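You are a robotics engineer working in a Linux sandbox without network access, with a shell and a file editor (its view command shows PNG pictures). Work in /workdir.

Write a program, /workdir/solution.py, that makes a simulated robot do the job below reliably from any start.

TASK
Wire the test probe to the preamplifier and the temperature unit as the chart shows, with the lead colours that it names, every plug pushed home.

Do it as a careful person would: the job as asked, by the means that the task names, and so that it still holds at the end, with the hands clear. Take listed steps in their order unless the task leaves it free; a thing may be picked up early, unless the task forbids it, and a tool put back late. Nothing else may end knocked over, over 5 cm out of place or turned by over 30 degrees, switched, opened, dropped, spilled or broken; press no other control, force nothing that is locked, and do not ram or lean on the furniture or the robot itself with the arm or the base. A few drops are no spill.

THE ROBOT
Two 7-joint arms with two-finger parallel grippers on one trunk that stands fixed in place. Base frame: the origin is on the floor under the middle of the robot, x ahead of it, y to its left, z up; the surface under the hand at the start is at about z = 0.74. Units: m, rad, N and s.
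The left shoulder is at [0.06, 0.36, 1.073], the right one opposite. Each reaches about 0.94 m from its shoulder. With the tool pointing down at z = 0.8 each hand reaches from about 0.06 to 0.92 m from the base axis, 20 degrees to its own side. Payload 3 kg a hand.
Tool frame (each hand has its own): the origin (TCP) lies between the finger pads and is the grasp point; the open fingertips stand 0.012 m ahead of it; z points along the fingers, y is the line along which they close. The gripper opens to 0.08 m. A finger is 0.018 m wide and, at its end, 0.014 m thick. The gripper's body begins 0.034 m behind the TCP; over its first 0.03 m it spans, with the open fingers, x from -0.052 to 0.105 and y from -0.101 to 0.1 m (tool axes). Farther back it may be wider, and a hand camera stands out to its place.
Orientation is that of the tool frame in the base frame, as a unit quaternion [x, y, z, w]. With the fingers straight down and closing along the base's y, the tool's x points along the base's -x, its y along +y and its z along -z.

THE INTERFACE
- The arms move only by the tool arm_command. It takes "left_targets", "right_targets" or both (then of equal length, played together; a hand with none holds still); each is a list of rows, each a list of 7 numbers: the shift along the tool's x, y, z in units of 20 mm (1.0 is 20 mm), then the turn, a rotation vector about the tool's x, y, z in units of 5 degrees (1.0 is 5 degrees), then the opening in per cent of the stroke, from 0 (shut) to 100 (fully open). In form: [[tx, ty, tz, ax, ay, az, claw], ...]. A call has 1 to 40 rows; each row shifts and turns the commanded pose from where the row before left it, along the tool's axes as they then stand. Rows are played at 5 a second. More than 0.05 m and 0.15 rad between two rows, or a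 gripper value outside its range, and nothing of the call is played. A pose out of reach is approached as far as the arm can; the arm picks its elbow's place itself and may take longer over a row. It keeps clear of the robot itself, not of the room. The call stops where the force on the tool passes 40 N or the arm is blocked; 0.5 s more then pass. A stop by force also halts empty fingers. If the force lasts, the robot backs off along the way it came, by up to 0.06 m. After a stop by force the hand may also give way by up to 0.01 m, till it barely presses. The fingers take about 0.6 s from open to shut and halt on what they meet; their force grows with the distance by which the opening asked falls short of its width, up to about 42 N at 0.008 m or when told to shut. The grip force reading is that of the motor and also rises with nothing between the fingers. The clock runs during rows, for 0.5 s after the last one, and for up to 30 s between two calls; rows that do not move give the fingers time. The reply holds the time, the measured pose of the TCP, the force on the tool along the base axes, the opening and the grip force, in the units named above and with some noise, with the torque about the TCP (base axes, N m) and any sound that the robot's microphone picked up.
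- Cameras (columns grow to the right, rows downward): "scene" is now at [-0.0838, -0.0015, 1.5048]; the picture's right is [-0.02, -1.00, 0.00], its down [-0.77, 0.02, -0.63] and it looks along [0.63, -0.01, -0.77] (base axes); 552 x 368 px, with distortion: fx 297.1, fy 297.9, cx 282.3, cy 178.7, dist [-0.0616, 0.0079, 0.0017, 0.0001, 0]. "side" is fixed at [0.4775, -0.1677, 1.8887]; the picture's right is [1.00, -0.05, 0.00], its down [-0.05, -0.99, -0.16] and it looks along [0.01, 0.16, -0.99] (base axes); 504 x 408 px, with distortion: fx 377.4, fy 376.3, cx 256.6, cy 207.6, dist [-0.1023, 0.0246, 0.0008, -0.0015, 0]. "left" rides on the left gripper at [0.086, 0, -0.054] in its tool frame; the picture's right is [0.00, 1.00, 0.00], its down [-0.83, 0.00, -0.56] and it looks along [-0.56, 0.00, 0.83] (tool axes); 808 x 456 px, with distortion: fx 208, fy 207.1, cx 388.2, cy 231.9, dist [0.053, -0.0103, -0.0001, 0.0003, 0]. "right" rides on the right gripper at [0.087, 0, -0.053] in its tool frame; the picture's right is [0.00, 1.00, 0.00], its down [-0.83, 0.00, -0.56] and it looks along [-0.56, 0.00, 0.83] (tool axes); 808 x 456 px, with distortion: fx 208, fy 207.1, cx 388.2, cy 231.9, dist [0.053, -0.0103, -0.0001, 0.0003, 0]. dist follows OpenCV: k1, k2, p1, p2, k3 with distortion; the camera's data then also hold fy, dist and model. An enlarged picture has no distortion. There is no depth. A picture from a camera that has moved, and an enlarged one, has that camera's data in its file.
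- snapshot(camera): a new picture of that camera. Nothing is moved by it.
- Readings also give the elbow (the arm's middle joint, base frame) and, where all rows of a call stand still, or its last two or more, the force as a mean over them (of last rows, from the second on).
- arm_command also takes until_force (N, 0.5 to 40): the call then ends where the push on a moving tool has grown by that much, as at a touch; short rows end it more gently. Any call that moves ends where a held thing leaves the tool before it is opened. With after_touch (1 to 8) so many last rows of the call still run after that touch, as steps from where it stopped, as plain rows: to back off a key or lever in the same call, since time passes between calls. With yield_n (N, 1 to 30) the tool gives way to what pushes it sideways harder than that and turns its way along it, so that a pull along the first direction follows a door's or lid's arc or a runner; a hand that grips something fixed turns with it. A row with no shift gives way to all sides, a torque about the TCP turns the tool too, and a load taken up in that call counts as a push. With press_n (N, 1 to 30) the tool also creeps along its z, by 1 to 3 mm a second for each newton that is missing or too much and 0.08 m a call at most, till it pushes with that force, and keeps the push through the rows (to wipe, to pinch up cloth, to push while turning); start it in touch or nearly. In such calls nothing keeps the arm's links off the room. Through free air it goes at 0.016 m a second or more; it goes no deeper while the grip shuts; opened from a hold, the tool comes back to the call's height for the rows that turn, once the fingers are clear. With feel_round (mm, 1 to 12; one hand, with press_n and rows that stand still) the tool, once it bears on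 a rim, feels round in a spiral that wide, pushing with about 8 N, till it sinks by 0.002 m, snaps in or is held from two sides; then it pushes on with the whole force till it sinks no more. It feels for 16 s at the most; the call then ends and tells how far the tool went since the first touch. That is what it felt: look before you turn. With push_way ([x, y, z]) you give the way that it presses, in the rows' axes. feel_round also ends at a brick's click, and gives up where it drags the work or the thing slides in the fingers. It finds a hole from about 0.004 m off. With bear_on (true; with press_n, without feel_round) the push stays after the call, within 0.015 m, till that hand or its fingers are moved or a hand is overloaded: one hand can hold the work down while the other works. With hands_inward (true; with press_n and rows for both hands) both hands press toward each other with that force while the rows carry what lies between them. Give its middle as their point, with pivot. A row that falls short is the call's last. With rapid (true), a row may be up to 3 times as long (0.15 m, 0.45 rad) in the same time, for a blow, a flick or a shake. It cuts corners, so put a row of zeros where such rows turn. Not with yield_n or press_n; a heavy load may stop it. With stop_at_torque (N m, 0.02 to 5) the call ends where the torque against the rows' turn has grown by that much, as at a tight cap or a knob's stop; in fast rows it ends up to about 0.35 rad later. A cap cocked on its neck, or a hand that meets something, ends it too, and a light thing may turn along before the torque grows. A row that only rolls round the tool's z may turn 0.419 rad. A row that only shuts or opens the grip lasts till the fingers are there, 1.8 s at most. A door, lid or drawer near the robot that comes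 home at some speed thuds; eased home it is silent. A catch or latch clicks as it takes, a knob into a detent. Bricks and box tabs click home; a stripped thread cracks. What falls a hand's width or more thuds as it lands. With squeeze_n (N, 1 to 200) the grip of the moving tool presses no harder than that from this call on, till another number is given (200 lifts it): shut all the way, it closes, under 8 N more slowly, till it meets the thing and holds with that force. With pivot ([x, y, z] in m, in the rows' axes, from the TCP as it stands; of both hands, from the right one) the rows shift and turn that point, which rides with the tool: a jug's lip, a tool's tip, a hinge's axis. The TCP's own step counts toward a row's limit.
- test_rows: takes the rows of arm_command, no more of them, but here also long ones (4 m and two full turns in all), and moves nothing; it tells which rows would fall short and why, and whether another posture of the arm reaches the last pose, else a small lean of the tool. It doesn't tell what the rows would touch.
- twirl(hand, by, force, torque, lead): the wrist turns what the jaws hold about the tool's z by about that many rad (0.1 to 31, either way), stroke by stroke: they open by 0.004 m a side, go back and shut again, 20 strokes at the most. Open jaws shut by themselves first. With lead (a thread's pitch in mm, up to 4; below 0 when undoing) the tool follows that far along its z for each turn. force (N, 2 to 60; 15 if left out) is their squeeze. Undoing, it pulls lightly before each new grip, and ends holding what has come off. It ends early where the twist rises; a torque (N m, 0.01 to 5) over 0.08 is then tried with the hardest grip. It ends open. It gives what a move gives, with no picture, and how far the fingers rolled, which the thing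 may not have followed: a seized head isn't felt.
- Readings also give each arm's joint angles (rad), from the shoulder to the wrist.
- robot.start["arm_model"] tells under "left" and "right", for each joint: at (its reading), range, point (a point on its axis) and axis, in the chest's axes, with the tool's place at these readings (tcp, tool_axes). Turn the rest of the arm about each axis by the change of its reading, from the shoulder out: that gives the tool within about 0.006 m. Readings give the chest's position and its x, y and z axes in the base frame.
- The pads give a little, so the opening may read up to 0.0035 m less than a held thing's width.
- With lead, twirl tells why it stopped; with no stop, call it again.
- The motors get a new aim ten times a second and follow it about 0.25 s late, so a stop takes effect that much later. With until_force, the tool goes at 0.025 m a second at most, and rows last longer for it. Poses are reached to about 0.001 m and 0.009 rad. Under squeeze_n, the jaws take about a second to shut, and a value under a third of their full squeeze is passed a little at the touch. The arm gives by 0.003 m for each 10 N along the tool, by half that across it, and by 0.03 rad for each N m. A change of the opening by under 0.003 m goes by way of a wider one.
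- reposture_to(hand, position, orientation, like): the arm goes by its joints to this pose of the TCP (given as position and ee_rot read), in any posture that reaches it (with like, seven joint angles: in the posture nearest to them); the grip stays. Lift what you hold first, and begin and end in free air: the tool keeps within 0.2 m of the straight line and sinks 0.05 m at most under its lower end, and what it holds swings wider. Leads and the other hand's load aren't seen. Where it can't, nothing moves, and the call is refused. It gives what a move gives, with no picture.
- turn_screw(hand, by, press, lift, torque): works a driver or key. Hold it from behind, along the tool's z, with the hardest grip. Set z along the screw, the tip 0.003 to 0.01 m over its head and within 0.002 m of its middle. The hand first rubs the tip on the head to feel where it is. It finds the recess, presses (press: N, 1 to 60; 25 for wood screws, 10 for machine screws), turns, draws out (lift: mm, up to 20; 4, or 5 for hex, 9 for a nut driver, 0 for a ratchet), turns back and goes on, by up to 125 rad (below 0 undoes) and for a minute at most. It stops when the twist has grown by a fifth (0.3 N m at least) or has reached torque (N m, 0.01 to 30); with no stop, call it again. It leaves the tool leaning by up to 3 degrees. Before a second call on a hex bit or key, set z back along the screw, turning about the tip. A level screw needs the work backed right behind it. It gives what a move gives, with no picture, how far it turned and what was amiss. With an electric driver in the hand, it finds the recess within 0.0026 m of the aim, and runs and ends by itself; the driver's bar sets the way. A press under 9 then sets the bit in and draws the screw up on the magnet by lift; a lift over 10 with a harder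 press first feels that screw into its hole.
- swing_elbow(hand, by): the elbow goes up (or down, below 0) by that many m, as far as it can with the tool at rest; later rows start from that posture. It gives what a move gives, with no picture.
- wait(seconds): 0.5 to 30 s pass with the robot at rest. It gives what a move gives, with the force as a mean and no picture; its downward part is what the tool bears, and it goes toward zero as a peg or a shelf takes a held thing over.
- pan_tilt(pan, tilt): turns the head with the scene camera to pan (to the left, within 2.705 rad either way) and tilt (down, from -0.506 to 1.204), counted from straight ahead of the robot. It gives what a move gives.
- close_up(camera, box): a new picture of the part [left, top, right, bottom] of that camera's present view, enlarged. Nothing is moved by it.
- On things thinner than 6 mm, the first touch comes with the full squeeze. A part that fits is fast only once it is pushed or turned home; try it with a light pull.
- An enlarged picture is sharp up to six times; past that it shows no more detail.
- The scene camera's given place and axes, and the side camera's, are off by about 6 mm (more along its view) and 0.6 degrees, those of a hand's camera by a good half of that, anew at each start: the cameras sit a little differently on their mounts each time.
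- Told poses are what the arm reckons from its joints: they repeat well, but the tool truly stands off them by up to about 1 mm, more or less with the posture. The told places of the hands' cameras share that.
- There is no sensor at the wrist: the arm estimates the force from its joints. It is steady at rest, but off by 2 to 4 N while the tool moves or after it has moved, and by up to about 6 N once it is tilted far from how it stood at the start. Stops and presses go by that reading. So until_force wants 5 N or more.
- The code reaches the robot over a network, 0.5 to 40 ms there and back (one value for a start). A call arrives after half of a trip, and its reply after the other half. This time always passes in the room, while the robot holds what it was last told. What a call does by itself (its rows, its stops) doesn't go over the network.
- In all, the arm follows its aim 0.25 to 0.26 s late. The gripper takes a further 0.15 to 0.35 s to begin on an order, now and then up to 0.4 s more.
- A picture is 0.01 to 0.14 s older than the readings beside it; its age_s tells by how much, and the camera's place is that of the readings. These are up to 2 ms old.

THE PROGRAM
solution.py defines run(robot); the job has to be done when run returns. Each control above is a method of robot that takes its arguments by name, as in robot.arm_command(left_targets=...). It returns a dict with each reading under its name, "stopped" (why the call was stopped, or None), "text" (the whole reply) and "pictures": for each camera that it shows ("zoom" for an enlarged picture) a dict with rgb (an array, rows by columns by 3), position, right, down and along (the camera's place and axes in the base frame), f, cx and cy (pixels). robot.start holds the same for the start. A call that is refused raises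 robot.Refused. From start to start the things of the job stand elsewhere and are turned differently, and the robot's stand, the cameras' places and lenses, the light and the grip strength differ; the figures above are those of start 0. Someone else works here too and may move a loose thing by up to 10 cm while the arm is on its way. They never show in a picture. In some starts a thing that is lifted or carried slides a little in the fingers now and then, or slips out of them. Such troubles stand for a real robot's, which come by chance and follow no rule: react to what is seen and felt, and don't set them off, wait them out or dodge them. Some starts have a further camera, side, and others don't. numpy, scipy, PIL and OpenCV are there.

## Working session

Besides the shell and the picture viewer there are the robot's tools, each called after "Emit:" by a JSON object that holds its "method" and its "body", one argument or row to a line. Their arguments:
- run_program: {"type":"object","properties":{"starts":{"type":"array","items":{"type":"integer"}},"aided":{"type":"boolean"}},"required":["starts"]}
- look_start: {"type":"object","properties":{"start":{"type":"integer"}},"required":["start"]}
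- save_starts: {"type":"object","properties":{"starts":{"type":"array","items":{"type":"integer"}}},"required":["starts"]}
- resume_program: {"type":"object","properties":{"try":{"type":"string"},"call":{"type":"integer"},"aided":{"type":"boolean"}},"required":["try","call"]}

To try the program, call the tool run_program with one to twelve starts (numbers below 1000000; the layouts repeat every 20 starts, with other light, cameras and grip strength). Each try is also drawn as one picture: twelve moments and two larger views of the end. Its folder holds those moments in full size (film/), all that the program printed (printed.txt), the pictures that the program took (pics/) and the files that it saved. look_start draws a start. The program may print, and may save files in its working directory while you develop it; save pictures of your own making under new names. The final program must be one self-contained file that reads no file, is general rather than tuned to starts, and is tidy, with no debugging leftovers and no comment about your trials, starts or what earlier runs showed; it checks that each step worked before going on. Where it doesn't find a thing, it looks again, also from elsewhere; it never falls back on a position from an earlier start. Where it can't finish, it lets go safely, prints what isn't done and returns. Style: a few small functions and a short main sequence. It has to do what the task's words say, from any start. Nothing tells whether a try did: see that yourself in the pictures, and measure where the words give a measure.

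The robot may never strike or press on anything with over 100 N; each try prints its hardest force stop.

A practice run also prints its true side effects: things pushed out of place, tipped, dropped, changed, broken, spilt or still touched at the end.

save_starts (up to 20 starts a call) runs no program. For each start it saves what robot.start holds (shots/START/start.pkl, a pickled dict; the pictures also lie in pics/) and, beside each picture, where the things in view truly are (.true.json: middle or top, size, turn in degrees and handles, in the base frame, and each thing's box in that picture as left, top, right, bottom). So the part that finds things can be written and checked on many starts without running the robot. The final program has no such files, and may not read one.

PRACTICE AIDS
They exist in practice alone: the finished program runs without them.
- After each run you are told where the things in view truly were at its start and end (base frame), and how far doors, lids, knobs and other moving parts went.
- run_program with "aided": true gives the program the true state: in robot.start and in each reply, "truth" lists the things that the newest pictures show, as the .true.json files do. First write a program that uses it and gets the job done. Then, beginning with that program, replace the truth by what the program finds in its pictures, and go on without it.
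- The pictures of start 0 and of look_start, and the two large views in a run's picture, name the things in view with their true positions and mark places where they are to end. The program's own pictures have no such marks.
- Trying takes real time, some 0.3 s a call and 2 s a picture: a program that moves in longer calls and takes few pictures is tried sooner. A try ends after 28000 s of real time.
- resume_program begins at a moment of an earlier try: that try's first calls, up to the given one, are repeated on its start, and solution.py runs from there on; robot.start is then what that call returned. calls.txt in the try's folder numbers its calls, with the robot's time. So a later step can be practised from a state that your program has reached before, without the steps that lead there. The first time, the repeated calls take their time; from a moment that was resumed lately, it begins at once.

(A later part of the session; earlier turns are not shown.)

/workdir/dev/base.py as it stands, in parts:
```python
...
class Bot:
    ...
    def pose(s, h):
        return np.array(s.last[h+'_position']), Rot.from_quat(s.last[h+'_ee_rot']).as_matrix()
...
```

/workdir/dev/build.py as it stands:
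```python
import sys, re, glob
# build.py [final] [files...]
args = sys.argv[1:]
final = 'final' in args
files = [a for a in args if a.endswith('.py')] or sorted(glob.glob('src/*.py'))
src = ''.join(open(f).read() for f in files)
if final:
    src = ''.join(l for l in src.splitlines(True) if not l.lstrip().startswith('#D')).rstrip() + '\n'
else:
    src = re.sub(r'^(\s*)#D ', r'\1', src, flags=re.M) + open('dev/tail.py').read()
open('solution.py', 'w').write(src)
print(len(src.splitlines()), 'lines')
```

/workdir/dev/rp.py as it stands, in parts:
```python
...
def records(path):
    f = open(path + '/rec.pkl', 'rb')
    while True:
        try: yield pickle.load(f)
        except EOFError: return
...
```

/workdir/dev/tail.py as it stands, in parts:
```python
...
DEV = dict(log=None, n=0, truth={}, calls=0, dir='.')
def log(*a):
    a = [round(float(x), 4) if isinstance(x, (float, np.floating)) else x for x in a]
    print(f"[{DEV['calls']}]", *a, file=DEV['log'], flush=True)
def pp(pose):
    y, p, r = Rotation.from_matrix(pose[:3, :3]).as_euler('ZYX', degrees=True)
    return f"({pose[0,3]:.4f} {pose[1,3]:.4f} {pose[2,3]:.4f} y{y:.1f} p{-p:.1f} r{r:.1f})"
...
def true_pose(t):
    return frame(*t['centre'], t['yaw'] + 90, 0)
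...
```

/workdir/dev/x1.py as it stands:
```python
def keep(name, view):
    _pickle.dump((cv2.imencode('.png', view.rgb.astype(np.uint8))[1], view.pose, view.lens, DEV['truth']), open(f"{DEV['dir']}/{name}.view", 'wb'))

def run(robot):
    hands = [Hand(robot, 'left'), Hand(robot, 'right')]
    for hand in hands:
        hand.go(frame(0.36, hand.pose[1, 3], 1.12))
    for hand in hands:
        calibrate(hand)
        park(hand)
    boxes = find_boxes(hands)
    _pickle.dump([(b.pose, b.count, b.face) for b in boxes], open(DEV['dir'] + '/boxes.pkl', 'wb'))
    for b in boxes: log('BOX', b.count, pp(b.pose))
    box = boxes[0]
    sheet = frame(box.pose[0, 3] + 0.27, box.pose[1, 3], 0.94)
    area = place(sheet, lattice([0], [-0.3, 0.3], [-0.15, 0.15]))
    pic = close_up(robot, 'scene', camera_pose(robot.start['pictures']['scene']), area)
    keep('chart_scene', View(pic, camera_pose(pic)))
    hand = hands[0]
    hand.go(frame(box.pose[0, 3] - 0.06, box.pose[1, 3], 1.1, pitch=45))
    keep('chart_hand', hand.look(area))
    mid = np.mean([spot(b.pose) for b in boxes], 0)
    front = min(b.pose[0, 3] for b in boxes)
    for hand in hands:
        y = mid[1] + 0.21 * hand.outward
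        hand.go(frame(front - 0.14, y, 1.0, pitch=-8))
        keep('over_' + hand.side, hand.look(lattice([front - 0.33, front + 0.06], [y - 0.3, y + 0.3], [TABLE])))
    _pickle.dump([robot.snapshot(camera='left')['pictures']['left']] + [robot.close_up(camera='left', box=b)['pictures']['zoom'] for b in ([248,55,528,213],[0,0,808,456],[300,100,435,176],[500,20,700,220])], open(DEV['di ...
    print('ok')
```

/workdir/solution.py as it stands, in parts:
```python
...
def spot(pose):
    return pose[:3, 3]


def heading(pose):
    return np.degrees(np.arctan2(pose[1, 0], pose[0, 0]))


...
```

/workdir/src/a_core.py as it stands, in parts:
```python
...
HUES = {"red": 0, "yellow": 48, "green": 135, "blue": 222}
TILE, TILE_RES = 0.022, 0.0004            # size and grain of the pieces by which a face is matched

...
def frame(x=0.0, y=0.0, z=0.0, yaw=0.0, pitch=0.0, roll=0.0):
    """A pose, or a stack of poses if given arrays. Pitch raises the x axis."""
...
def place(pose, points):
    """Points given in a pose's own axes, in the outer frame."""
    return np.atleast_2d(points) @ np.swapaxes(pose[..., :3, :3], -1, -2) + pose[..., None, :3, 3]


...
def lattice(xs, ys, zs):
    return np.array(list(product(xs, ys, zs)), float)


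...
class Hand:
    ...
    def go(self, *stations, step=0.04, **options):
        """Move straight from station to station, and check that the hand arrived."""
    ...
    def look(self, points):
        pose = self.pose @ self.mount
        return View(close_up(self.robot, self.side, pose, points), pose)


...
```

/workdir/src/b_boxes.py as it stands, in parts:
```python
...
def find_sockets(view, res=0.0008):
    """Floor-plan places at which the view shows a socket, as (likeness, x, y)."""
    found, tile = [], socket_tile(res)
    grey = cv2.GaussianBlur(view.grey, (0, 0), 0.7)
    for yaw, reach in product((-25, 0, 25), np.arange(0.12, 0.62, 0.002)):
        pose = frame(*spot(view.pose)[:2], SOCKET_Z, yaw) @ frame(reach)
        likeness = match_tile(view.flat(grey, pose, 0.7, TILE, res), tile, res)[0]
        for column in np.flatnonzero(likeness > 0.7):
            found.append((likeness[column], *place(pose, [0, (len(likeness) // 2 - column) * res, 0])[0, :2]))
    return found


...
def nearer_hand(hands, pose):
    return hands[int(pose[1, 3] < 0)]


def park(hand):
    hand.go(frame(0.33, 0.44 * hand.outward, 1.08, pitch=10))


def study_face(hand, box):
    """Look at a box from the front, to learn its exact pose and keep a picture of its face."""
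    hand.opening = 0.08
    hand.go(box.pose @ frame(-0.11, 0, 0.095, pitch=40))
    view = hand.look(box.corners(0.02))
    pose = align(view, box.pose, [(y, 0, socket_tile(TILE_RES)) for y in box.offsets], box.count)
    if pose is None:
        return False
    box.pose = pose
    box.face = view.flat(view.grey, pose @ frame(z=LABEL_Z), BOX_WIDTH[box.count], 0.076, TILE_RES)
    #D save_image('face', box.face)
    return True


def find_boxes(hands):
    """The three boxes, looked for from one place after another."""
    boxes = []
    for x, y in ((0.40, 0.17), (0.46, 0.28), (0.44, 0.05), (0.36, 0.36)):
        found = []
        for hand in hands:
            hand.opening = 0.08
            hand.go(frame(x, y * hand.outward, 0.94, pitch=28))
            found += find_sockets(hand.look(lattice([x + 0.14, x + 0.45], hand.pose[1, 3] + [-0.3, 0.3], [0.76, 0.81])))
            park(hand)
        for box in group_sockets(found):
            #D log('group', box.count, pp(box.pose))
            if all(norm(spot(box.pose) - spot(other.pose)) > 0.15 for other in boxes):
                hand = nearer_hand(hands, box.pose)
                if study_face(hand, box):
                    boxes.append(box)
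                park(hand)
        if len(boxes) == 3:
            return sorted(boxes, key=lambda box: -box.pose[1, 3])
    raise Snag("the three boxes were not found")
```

View /workdir/v/m.png

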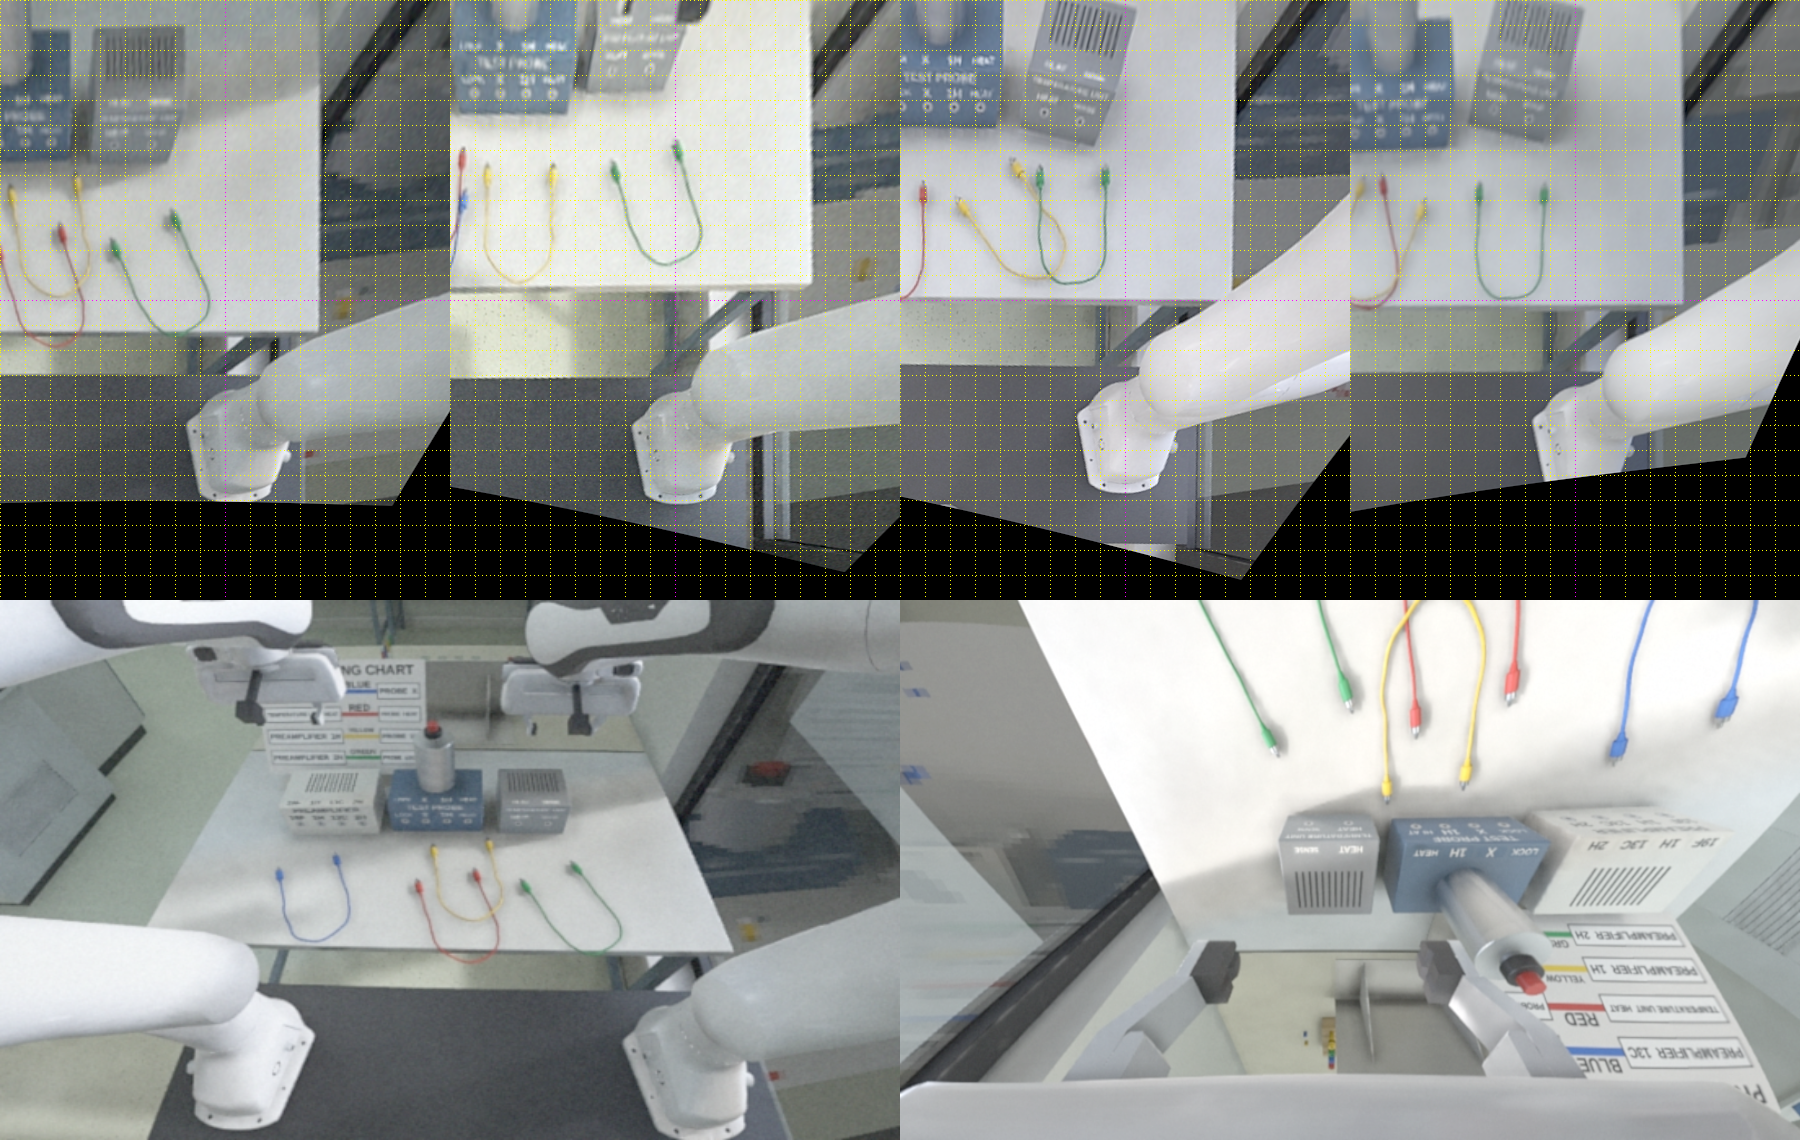

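```bash
cd /workdir; python3 - <<'E'
s=open('src/b_boxes.py').read()
s=s.replace("hand.go(frame(0.33, 0.44 * hand.outward, 1.08, pitch=10))","hand.go(frame(0.41, 0.45 * hand.outward, 1.1))")
s=s.replace("hand.go(box.pose @ frame(-0.11, 0, 0.095, pitch=40))","hand.go(box.pose @ frame(-0.075, 0, 0.118, pitch=TILT))")
s=s.replace("((0.40, 0.17), (0.46, 0.28), (0.44, 0.05), (0.36, 0.36))","((0.45, 0.18), (0.5, 0.3), (0.5, 0.05), (0.42, 0.38))")
s=s.replace("hand.go(frame(x, y * hand.outward, 0.94, pitch=28))","hand.go(frame(x, y * hand.outward, 0.98, pitch=20))")
s=s.replace("lattice([x + 0.14, x + 0.45], hand.pose[1, 3] + [-0.3, 0.3], [0.76, 0.81])","lattice([x + 0.08, x + 0.4], hand.pose[1, 3] + [-0.27, 0.27], [0.76, 0.81])")
s=s.replace("np.arange(0.12, 0.62, 0.002)","np.arange(0.14, 0.54, 0.0015)")
open('src/b_boxes.py','w').write(s)
s=open('src/a_core.py').read()
s=s.replace('TILE, TILE_RES','TILT = 23                                 # forward lean of a hand that holds a plug\nTILE, TILE_RES')
open('src/a_core.py','w').write(s)
s=open('dev/x1.py').read()
s=s[:s.index("    _pickle.dump([robot.snapshot")]
s=s.replace("hand.go(frame(box.pose[0, 3] - 0.06, box.pose[1, 3], 1.1, pitch=45))","hand.go(frame(box.pose[0, 3] - 0.03, box.pose[1, 3], 1.22, pitch=25))")
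s+="""    robot.snapshot(camera='scene')
    plugs = [t for t in DEV['truth'] if t['name'].endswith('plug')]
    for hand in hands: park(hand)
    for k, colour in enumerate(HUES):
        ts = [t for t in plugs if t['name'].startswith(colour)]
        if not ts: continue
        t = ts[int(robot.start['left_position'][0] * 1e4 + k) % len(ts)]
        P = true_pose(t); hand = nearer_hand(hands, P)
        log('PLUG', colour, pp(P))
        try:
            for j, dz in enumerate((0.125, 0.045)):
                hand.go(P @ frame(-0.011, 0, dz, pitch=TILT))
                v = hand.look(place(P, lattice([-0.05, 0.04], [-0.045, 0.045], [0])))
                DEV['truth'] = [t]; keep(f'plug_{colour}_{j}', v)
            hand.go(P @ frame(-0.011, 0, 0.125, pitch=TILT))
        except Snag as e: log(e)
        park(hand)
"""
open('dev/x1.py','w').write(s)
E
python3 dev/build.py src/a_core.py src/b_boxes.py dev/x1.py
```

```text
446 lines
```

Emit:
{"method": "run_program", "body": {
  "starts": [0,1,2,3,5,7,10,12,15,19],
  "aided": true
}}

```text
start 0: the program ran to its end; ended at 86 s after 57 calls; force stops 0; side effects: none; picture: runs/011_start0/film.png
truly, at the start (base frame, m): blue lead middle [0.381, 0.192, 0.743]; blue plug middle [0.485, 0.294, 0.748], turned -73.0 degrees; blue plug middle [0.525, 0.168, 0.748], turned -73.0 degrees; red lead middle [0.399, 0.036, 0.743]; red plug middle [0.539, 0.076, 0.748], turned -101.0 degrees; red plug middle [0.513, -0.054, 0.748], turned -102.0 degrees; yellow lead middle [0.362, -0.055, 0.744]; yellow plug middle [0.497, -0.01, 0.748], turned -100.0 degrees; yellow plug middle [0.484, -0.141, 0.748], turned -99.0 degrees; green lead middle [0.413, -0.199, 0.743]; green plug middle [0.562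, -0.177, 0.748], turned -113.0 degrees; green plug middle [0.511, -0.298, 0.748], turned -113.0 degrees; preamplifier middle [0.699, 0.181, 0.793], turned -82.0 degrees; temperature unit middle [0.724, -0.322, 0.793], turned -105.0 degrees; test probe middle [0.707, -0.088, 0.88], turned -85.0 degrees; wiring chart middle [0.899, 0.19, 0.903], turned -90.0 degrees
truly, at the end (base frame, m): blue lead middle [0.381, 0.192, 0.743]; blue plug middle [0.485, 0.294, 0.748], turned -73.0 degrees; blue plug middle [0.525, 0.168, 0.748], turned -73.0 degrees; red lead middle [0.399, 0.036, 0.743]; red plug middle [0.539, 0.076, 0.748], turned -101.0 degrees; red plug middle [0.513, -0.054, 0.748], turned -102.0 degrees; yellow lead middle [0.362, -0.055, 0.744]; yellow plug middle [0.497, -0.01, 0.748], turned -100.0 degrees; yellow plug middle [0.484, -0.141, 0.748], turned -99.0 degrees; green lead middle [0.413, -0.199, 0.743]; green plug middle [0.562, -0.177, 0.748], turned -113.0 degrees; green plug middle [0.511, -0.298, 0.748], turned -113.0 degrees

start 1: the program ran to its end; ended at 92 s after 57 calls; force stops 0; side effects: none; picture: runs/011_start1/film.png
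truly, at the start (base frame, m): blue lead middle [0.326, 0.208, 0.744]; blue plug middle [0.454, 0.278, 0.748], turned -88.0 degrees; blue plug middle [0.458, 0.148, 0.748], turned -88.0 degrees; red lead middle [0.371, 0.117, 0.743]; red plug middle [0.501, 0.183, 0.748], turned -90.0 degrees; red plug middle [0.501, 0.05, 0.748], turned -90.0 degrees; yellow lead middle [0.412, -0.161, 0.744]; yellow plug middle [0.476, -0.029, 0.748], turned -54.0 degrees; yellow plug middle [0.554, -0.136, 0.748], turned -54.0 degrees; green lead middle [0.409, -0.252, 0.743]; green plug middle [0.537, -0.183, 0.748], turned -88.0 degrees; green plug middle [0.54, -0.315, 0.748], turned -89.0 degrees; temperature unit middle [0.692, -0.233, 0.793], turned -104.0 degrees; test probe middle [0.705, 0.015, 0.88], turned -90.0 degrees; preamplifier middle [0.707, 0.286, 0.793], turned -89.0 degrees; wiring chart middle [0.896, 0.305, 0.903], turned -90.0 degrees
truly, at the end (base frame, m): blue lead middle [0.326, 0.208, 0.744]; blue plug middle [0.454, 0.278, 0.748], turned -88.0 degrees; blue plug middle [0.458, 0.148, 0.748], turned -88.0 degrees; red lead middle [0.371, 0.117, 0.743]; red plug middle [0.501, 0.183, 0.748], turned -90.0 degrees; red plug middle [0.501, 0.05, 0.748], turned -90.0 degrees; yellow lead middle [0.412, -0.161, 0.744]; yellow plug middle [0.476, -0.029, 0.748], turned -54.0 degrees; yellow plug middle [0.554, -0.136, 0.748], turned -54.0 degrees; green lead middle [0.409, -0.252, 0.743]; green plug middle [0.537, -0.183, 0.748], turned -88.0 degrees; green plug middle [0.54, -0.315, 0.748], turned -89.0 degrees

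start 2: the program ran to its end; ended at 86 s after 51 calls; force stops 0; side effects: none; picture: runs/011_start2/film.png
truly, at the start (base frame, m): blue lead middle [0.311, 0.259, 0.743]; blue plug middle [0.447, 0.31, 0.748], turned -96.0 degrees; blue plug middle [0.433, 0.18, 0.748], turned -96.0 degrees; red lead middle [0.384, 0.001, 0.744]; red plug middle [0.526, 0.049, 0.748], turned -97.0 degrees; red plug middle [0.497, -0.087, 0.748], turned -99.0 degrees; yellow lead middle [0.378, -0.137, 0.743]; yellow plug middle [0.48, -0.031, 0.748], turned -72.0 degrees; yellow plug middle [0.522, -0.161, 0.748], turned -72.0 degrees; green lead middle [0.32, -0.238, 0.744]; green plug middle [0.463, -0.218, 0.748], turned -109.0 degrees; green plug middle [0.421, -0.343, 0.748], turned -109.0 degrees; preamplifier middle [0.643, 0.243, 0.793], turned -81.0 degrees; temperature unit middle [0.668, -0.256, 0.793], turned -98.0 degrees; test probe middle [0.664, -0.012, 0.88], turned -91.0 degrees; wiring chart middle [0.847, 0.207, 0.903], turned -91.0 degrees
truly, at the end (base frame, m): blue lead middle [0.311, 0.259, 0.743]; blue plug middle [0.447, 0.31, 0.748], turned -96.0 degrees; blue plug middle [0.433, 0.18, 0.748], turned -96.0 degrees; red lead middle [0.384, 0.001, 0.744]; red plug middle [0.526, 0.049, 0.748], turned -97.0 degrees; red plug middle [0.497, -0.087, 0.748], turned -99.0 degrees; yellow lead middle [0.378, -0.137, 0.743]; yellow plug middle [0.48, -0.031, 0.748], turned -72.0 degrees; yellow plug middle [0.522, -0.161, 0.748], turned -72.0 degrees; green lead middle [0.32, -0.238, 0.744]; green plug middle [0.463, -0.218, 0.748], turned -109.0 degrees; green plug middle [0.421, -0.343, 0.748], turned -109.0 degrees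; temperature unit middle [0.668, -0.256, 0.793], turned -98.0 degrees; preamplifier middle [0.643, 0.243, 0.793], turned -81.0 degrees; test probe middle [0.664, -0.012, 0.88], turned -91.0 degrees
Traceback (most recent call last):
  File "solution.py", line 443, in run
    try: _run(robot)
         ~~~~^^^^^^^
  File "solution.py", line 402, in run
    park(hand)
    ~~~~^^^^^^
  File "solution.py", line 320, in park
    hand.go(frame(0.41, 0.45 * hand.outward, 1.1))
    ~~~~~~~^^^^^^^^^^^^^^^^^^^^^^^^^^^^^^^^^^^^^^^
  File "solution.py", line 172, in go
    raise Snag(f"the {self.side} arm did not arrive ({stopped or 'out of reach'})")
<run_path>.Snag: the right arm did not arrive (out of reach)

start 3: the program ran to its end; ended at 90 s after 57 calls; force stops 0; side effects: none; picture: runs/011_start3/film.png
truly, at the start (base frame, m): blue lead middle [0.341, 0.323, 0.743]; blue plug middle [0.436, 0.433, 0.748], turned -68.0 degrees; blue plug middle [0.486, 0.311, 0.748], turned -68.0 degrees; red lead middle [0.301, 0.009, 0.743]; red plug middle [0.406, 0.112, 0.748], turned -73.0 degrees; red plug middle [0.443, -0.014, 0.748], turned -75.0 degrees; yellow lead middle [0.401, -0.001, 0.744]; yellow plug middle [0.517, 0.086, 0.748], turned -81.0 degrees; yellow plug middle [0.54, -0.044, 0.748], turned -80.0 degrees; green lead middle [0.324, -0.237, 0.743]; green plug middle [0.412, -0.121, 0.748], turned -64.0 degrees; green plug middle [0.47, -0.24, 0.748], turned -64.0 degrees; temperature unit middle [0.658, -0.146, 0.793], turned -89.0 degrees; preamplifier middle [0.651, 0.335, 0.793], turned -88.0 degrees; test probe middle [0.658, 0.083, 0.88], turned -89.0 degrees
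truly, at the end (base frame, m): blue lead middle [0.341, 0.323, 0.743]; blue plug middle [0.436, 0.433, 0.748], turned -68.0 degrees; blue plug middle [0.486, 0.311, 0.748], turned -68.0 degrees; red lead middle [0.301, 0.009, 0.743]; red plug middle [0.406, 0.112, 0.748], turned -73.0 degrees; red plug middle [0.443, -0.014, 0.748], turned -75.0 degrees; yellow lead middle [0.401, -0.001, 0.744]; yellow plug middle [0.517, 0.086, 0.748], turned -81.0 degrees; yellow plug middle [0.54, -0.044, 0.748], turned -80.0 degrees; green lead middle [0.324, -0.237, 0.743]; green plug middle [0.412, -0.121, 0.748], turned -64.0 degrees; green plug middle [0.47, -0.24, 0.748], turned -64.0 degrees; preamplifier middle [0.651, 0.335, 0.793], turned -88.0 degrees

start 5: the program ran to its end; ended at 90 s after 57 calls; force stops 0; side effects: none; picture: runs/011_start5/film.png
truly, at the start (base frame, m): blue lead middle [0.413, 0.264, 0.743]; blue plug middle [0.505, 0.377, 0.748], turned -66.0 degrees; blue plug middle [0.558, 0.256, 0.748], turned -66.0 degrees; red lead middle [0.378, 0.07, 0.743]; red plug middle [0.469, 0.163, 0.748], turned -80.0 degrees; red plug middle [0.538, 0.036, 0.748], turned -81.0 degrees; yellow lead middle [0.389, 0.066, 0.744]; yellow plug middle [0.533, 0.082, 0.748], turned -110.0 degrees; yellow plug middle [0.489, -0.042, 0.748], turned -111.0 degrees; green lead middle [0.391, -0.22, 0.743]; green plug middle [0.523, -0.158, 0.748], turned -92.0 degrees; green plug middle [0.519, -0.29, 0.748], turned -92.0 degrees; temperature unit middle [0.716, -0.231, 0.793], turned -104.0 degrees; test probe middle [0.68, 0.017, 0.88], turned -88.0 degrees; preamplifier middle [0.691, 0.264, 0.793], turned -93.0 degrees
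truly, at the end (base frame, m): blue lead middle [0.413, 0.264, 0.743]; blue plug middle [0.505, 0.377, 0.748], turned -66.0 degrees; blue plug middle [0.558, 0.256, 0.748], turned -66.0 degrees; red lead middle [0.378, 0.07, 0.743]; red plug middle [0.469, 0.163, 0.748], turned -80.0 degrees; red plug middle [0.538, 0.036, 0.748], turned -81.0 degrees; yellow lead middle [0.389, 0.066, 0.744]; yellow plug middle [0.533, 0.082, 0.748], turned -110.0 degrees; yellow plug middle [0.489, -0.042, 0.748], turned -111.0 degrees; green lead middle [0.391, -0.22, 0.743]; green plug middle [0.523, -0.158, 0.748], turned -92.0 degrees; green plug middle [0.519, -0.29, 0.748], turned -92.0 degrees

start 7: the program ran to its end; ended at 90 s after 57 calls; force stops 0; side effects: none; picture: runs/011_start7/film.png
truly, at the start (base frame, m): blue lead middle [0.306, 0.261, 0.744]; blue plug middle [0.399, 0.374, 0.748], turned -66.0 degrees; blue plug middle [0.45, 0.252, 0.748], turned -64.0 degrees; red lead middle [0.391, 0.152, 0.743]; red plug middle [0.526, 0.2, 0.748], turned -100.0 degrees; red plug middle [0.512, 0.069, 0.748], turned -95.0 degrees; yellow lead middle [0.359, -0.031, 0.743]; yellow plug middle [0.495, 0.021, 0.748], turned -96.0 degrees; yellow plug middle [0.481, -0.111, 0.748], turned -96.0 degrees; green lead middle [0.37, -0.231, 0.743]; green plug middle [0.515, -0.218, 0.748], turned -112.0 degrees; green plug middle [0.466, -0.341, 0.748], turned -112.0 degrees; temperature unit middle [0.659, -0.219, 0.793], turned -108.0 degrees; preamplifier middle [0.662, 0.265, 0.793], turned -93.0 degrees; test probe middle [0.664, 0.015, 0.88], turned -87.0 degrees; wiring chart middle [0.849, 0.29, 0.903], turned -90.0 degrees
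truly, at the end (base frame, m): blue lead middle [0.306, 0.261, 0.744]; blue plug middle [0.399, 0.374, 0.748], turned -66.0 degrees; blue plug middle [0.45, 0.252, 0.748], turned -64.0 degrees; red lead middle [0.391, 0.152, 0.743]; red plug middle [0.526, 0.2, 0.748], turned -100.0 degrees; red plug middle [0.512, 0.069, 0.748], turned -95.0 degrees; yellow lead middle [0.359, -0.031, 0.743]; yellow plug middle [0.495, 0.021, 0.748], turned -96.0 degrees; yellow plug middle [0.481, -0.111, 0.748], turned -96.0 degrees; green lead middle [0.37, -0.231, 0.743]; green plug middle [0.515, -0.218, 0.748], turned -112.0 degrees; green plug middle [0.466, -0.341, 0.748], turned -112.0 degrees; preamplifier middle [0.662, 0.265, 0.793], turned -93.0 degrees

start 10: the program ran to its end; ended at 92 s after 57 calls; force stops 0; side effects: none; picture: runs/011_start10/film.png
truly, at the start (base frame, m): blue lead middle [0.27, 0.158, 0.741]; blue plug middle [0.415, 0.154, 0.748], turned -118.0 degrees; blue plug middle [0.353, 0.038, 0.748], turned -118.0 degrees; red lead middle [0.329, -0.016, 0.743]; red plug middle [0.444, 0.073, 0.748], turned -79.0 degrees; red plug middle [0.469, -0.056, 0.748], turned -79.0 degrees; yellow lead middle [0.356, -0.155, 0.743]; yellow plug middle [0.492, -0.106, 0.748], turned -97.0 degrees; yellow plug middle [0.476, -0.237, 0.748], turned -97.0 degrees; green lead middle [0.423, -0.386, 0.743]; green plug middle [0.558, -0.333, 0.748], turned -96.0 degrees; green plug middle [0.545, -0.465, 0.748], turned -96.0 degrees; preamplifier middle [0.639, 0.166, 0.793], turned -90.0 degrees; wiring chart middle [0.848, 0.177, 0.903], turned -91.0 degrees; test probe middle [0.655, -0.085, 0.88], turned -90.0 degrees
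truly, at the end (base frame, m): blue lead middle [0.27, 0.158, 0.741]; blue plug middle [0.415, 0.154, 0.748], turned -118.0 degrees; blue plug middle [0.353, 0.038, 0.748], turned -118.0 degrees; red lead middle [0.329, -0.016, 0.743]; red plug middle [0.444, 0.073, 0.748], turned -79.0 degrees; red plug middle [0.469, -0.056, 0.748], turned -79.0 degrees; yellow lead middle [0.356, -0.155, 0.743]; yellow plug middle [0.492, -0.106, 0.748], turned -97.0 degrees; yellow plug middle [0.476, -0.237, 0.748], turned -97.0 degrees; green lead middle [0.423, -0.386, 0.743]; green plug middle [0.558, -0.333, 0.748], turned -96.0 degrees; green plug middle [0.545, -0.465, 0.748], turned -96.0 degrees

start 12: the program ran to its end; ended at 93 s after 57 calls; force stops 0; side effects: none; picture: runs/011_start12/film.png
truly, at the start (base frame, m): blue lead middle [0.435, 0.377, 0.742]; blue plug middle [0.576, 0.41, 0.748], turned -103.0 degrees; blue plug middle [0.546, 0.283, 0.748], turned -103.0 degrees; red lead middle [0.484, 0.193, 0.743]; red plug middle [0.623, 0.237, 0.748], turned -99.0 degrees; red plug middle [0.601, 0.107, 0.748], turned -99.0 degrees; yellow lead middle [0.494, -0.062, 0.743]; yellow plug middle [0.605, 0.029, 0.748], turned -83.0 degrees; yellow plug middle [0.636, -0.1, 0.748], turned -77.0 degrees; green lead middle [0.445, -0.072, 0.743]; green plug middle [0.581, -0.029, 0.748], turned -97.0 degrees; green plug middle [0.567, -0.146, 0.748], turned -95.0 degrees; temperature unit middle [0.789, -0.161, 0.793], turned -87.0 degrees; preamplifier middle [0.792, 0.307, 0.793], turned -85.0 degrees; test probe middle [0.789, 0.052, 0.88], turned -87.0 degrees
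truly, at the end (base frame, m): blue lead middle [0.435, 0.377, 0.742]; blue plug middle [0.576, 0.41, 0.748], turned -103.0 degrees; blue plug middle [0.546, 0.283, 0.748], turned -103.0 degrees; red lead middle [0.484, 0.193, 0.743]; red plug middle [0.623, 0.237, 0.748], turned -99.0 degrees; red plug middle [0.601, 0.107, 0.748], turned -99.0 degrees; yellow lead middle [0.494, -0.062, 0.743]; yellow plug middle [0.605, 0.029, 0.748], turned -83.0 degrees; yellow plug middle [0.636, -0.1, 0.748], turned -77.0 degrees; green lead middle [0.445, -0.072, 0.743]; green plug middle [0.581, -0.029, 0.748], turned -97.0 degrees; green plug middle [0.567, -0.146, 0.748], turned -95.0 degrees

start 15: the program ran to its end; ended at 90 s after 57 calls; force stops 0; side effects: none; picture: runs/011_start15/film.png
truly, at the start (base frame, m): blue lead middle [0.311, 0.163, 0.743]; blue plug middle [0.452, 0.199, 0.748], turned -102.0 degrees; blue plug middle [0.424, 0.071, 0.748], turned -102.0 degrees; red lead middle [0.366, -0.012, 0.743]; red plug middle [0.497, 0.051, 0.748], turned -91.0 degrees; red plug middle [0.495, -0.081, 0.748], turned -91.0 degrees; yellow lead middle [0.344, -0.228, 0.743]; yellow plug middle [0.468, -0.151, 0.748], turned -85.0 degrees; yellow plug middle [0.479, -0.283, 0.748], turned -85.0 degrees; green lead middle [0.318, -0.478, 0.743]; green plug middle [0.391, -0.352, 0.748], turned -57.0 degrees; green plug middle [0.463, -0.463, 0.748], turned -57.0 degrees; temperature unit middle [0.673, -0.383, 0.793], turned -125.0 degrees; test probe middle [0.643, -0.141, 0.88], turned -86.0 degrees
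truly, at the end (base frame, m): blue lead middle [0.311, 0.163, 0.743]; blue plug middle [0.452, 0.199, 0.748], turned -102.0 degrees; blue plug middle [0.424, 0.071, 0.748], turned -102.0 degrees; red lead middle [0.366, -0.012, 0.743]; red plug middle [0.497, 0.051, 0.748], turned -91.0 degrees; red plug middle [0.495, -0.081, 0.748], turned -91.0 degrees; yellow lead middle [0.344, -0.228, 0.743]; yellow plug middle [0.468, -0.151, 0.748], turned -85.0 degrees; yellow plug middle [0.479, -0.283, 0.748], turned -85.0 degrees; green lead middle [0.318, -0.478, 0.743]; green plug middle [0.391, -0.352, 0.748], turned -57.0 degrees; green plug middle [0.463, -0.463, 0.748], turned -57.0 degrees; temperature unit middle [0.673, -0.383, 0.793], turned -125.0 degrees

start 19: the program ran to its end; ended at 92 s after 57 calls; force stops 0; side effects: none; picture: runs/011_start19/film.png
truly, at the start (base frame, m): blue lead middle [0.398, 0.218, 0.743]; blue plug middle [0.542, 0.205, 0.748], turned -122.0 degrees; blue plug middle [0.473, 0.093, 0.748], turned -122.0 degrees; red lead middle [0.464, -0.009, 0.744]; red plug middle [0.575, 0.074, 0.748], turned -83.0 degrees; red plug middle [0.609, -0.052, 0.748], turned -81.0 degrees; yellow lead middle [0.494, -0.143, 0.745]; yellow plug middle [0.633, -0.147, 0.748], turned -121.0 degrees; yellow plug middle [0.578, -0.269, 0.748], turned -119.0 degrees; green lead middle [0.478, -0.44, 0.743]; green plug middle [0.575, -0.332, 0.748], turned -69.0 degrees; green plug middle [0.623, -0.455, 0.748], turned -69.0 degrees; preamplifier middle [0.741, 0.111, 0.793], turned -83.0 degrees; temperature unit middle [0.798, -0.382, 0.793], turned -113.0 degrees; test probe middle [0.758, -0.148, 0.88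], turned -94.0 degrees
truly, at the end (base frame, m): blue lead middle [0.398, 0.218, 0.743]; blue plug middle [0.542, 0.205, 0.748], turned -122.0 degrees; blue plug middle [0.473, 0.093, 0.748], turned -122.0 degrees; red lead middle [0.464, -0.009, 0.744]; red plug middle [0.575, 0.074, 0.748], turned -83.0 degrees; red plug middle [0.609, -0.052, 0.748], turned -81.0 degrees; yellow lead middle [0.494, -0.143, 0.745]; yellow plug middle [0.633, -0.147, 0.748], turned -121.0 degrees; yellow plug middle [0.578, -0.269, 0.748], turned -119.0 degrees; green lead middle [0.478, -0.44, 0.743]; green plug middle [0.575, -0.332, 0.748], turned -69.0 degrees; green plug middle [0.623, -0.455, 0.748], turned -69.0 degrees
```

```bash
cd /workdir; grep -B4 "out of reach, app" runs/011_start2/log.txt | cut -c1-330; grep -h "calibrate" runs/011_*/log.txt | awk '{print $NF}' | sort -n | head -3 | tr '\n' ' '; python3 - <<'E'
import sys,glob,pickle,json,re; sys.path.insert(0,'.'); sys.path.insert(0,'dev')
from solution import *
from rp import records
for d in sorted(glob.glob('runs/011_*')):
    tr={}
    for n,k,r in records(d):
        for t in r.get('truth',[]): tr[t['name']]=t
    s=''
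    for (pose,c,f),n,dp in zip(pickle.load(open(d+'/boxes.pkl','rb')),('preamplifier','test probe','temperature unit'),(.075,.07,.075)):
        T=true_pose(tr[n])@frame(-dp); T[2,3]=0.785; e=inv(T)@pose
        s+=f" {spot(e)[0]*1000:5.1f} {spot(e)[1]*1000:5.1f} {spot(e)[2]*1000:5.1f} y{heading(e):5.1f} |"
    print(d[-8:],s,open(d+'/log.txt').read().count('group'))
ims=[]
for d in sorted(glob.glob('runs/011_*'))[:6]:
    for n in ('chart_scene','chart_hand','over_right'):
        ims.append(cv2.resize(cv2.imdecode(pickle.load(open(f'{d}/{n}.view','rb'))[0],1),(640,330)))
cv2.imwrite('v/m.png',np.vstack([np.hstack(ims[i:i+3]) for i in range(0,12,3)])[...,::-1])
print([cv2.imdecode(pickle.load(open(f'{d}/{n}.view','rb'))[0],1).shape for n in ('chart_scene','chart_hand','over_right','plug_red_0')])
E
```

```text
[45]    t=74.6 r (0.4093 -0.4500 1.0999 y-0.1 p-0.0 r0.3) err=[-0.7  0.  -0.1] F=[-0.1  0.6 -0.6] w=0.0799 q=[-0.1, -0.6, -0.1, 2.6, -0.1, 1.2, -0.2]  
[45] PLUG green (0.4210 -0.3430 0.7480 y-19.0 p-0.0 r0.0)
[46]    t=77.3 r (0.4102 -0.3398 0.8732 y-19.2 p22.9 r0.1) err=[-0.4 -0.4  0.2] F=[ 1.3 -1.5 -0.3] w=0.0799 q=[-0.7, -0.1, 0.5, 2.9, -1.6, 0.0, 1.8]  
[48]    t=82.1 r (0.4110 -0.3387 0.7928 y-19.2 p23.1 r0.3) err=[ 0.4  0.7 -0.2] F=[ 1.3 -0.1 -0.6] w=0.0799 q=[1.8, -0.6, -2.0, 2.8, -2.1, 0.6, 2.0]  
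[50]    t=83.2 r (0.4108 -0.3386 0.8331 y-19.2 p23.1 r0.3) err=[  0.2   0.8 -39.9] F=[ 1.2 -1.1 -0.6] w=0.0799 q=[1.5, -0.5, -1.7, 2.8, -2.0, 0.5, 1.9]  right hand out of reach, approached as far as the arm can=row 2 (row 2: the arm would meet the robot's body; short by 0.04 m and 0.0 rad)
[50] the right arm did not arrive (out of reach)
[51]    t=85.7 r (0.4103 -0.3685 0.8980 y-13.7 p17.8 r-0.6) err=[   0.3   81.5 -202. ] F=[ 0.6 -1.6 -0.3] w=0.0799 q=[1.5, 0.6, -1.8, 2.7, -1.9, -0.6, 2.1]  right hand out of reach, approached as far as the arm can=row 3 (row 3: joint 6, 7 at its end (1 is at the shoulder); short by 0.037 m and 0.07 rad)
19.2134 19.2447 19.3464 1_start0    0.3   1.2  -0.0 y  0.3 |  -0.3   0.9   0.8 y  0.4 |  -0.6  -0.4  -0.2 y -0.1 | 3
1_start1   -0.6  -0.5   0.2 y  0.7 |  -0.7   0.4   0.2 y  0.2 |  -0.1  -1.7  -0.1 y  0.5 | 3
_start10    0.4  -0.1   0.7 y  0.1 |   0.1  -0.2   0.1 y  0.0 |   0.6  -0.7  -0.0 y  0.1 | 3
_start12   -0.4  -0.7   0.2 y -0.6 |  -0.2  -0.6  -0.1 y -0.7 |   0.9  -1.0   0.5 y -0.2 | 3
_start15   -0.5  -0.7   0.4 y  0.3 |   0.4   1.4   0.0 y -0.1 |   0.8   1.4  -0.4 y -0.3 | 3
_start19    0.5  -0.5   0.9 y  0.0 |   0.2  -1.2   0.4 y  0.7 |  -0.2  -0.2   0.7 y  0.0 | 3
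1_start2    0.9  -1.4   0.9 y  0.1 |   0.4   0.1   0.1 y -0.3 |   0.4  -1.6   0.1 y  0.2 | 3
1_start3    0.5   0.5   0.0 y -0.5 |   0.5  -0.4   0.0 y -0.6 |   1.3  -1.8   0.2 y  0.2 | 3
1_start5   -2.7  -0.3  -0.3 y  0.1 |  -2.1  -0.2  -0.3 y  0.1 |   1.1  -0.1   0.3 y -0.4 | 3
1_start7    0.0  -0.4   0.7 y  0.4 |   0.2  -0.4   1.0 y  0.4 |   2.5  -0.3   1.5 y  0.4 | 3
[(372, 552, 3), (455, 808, 3), (455, 808, 3), (455, 808, 3)]
```

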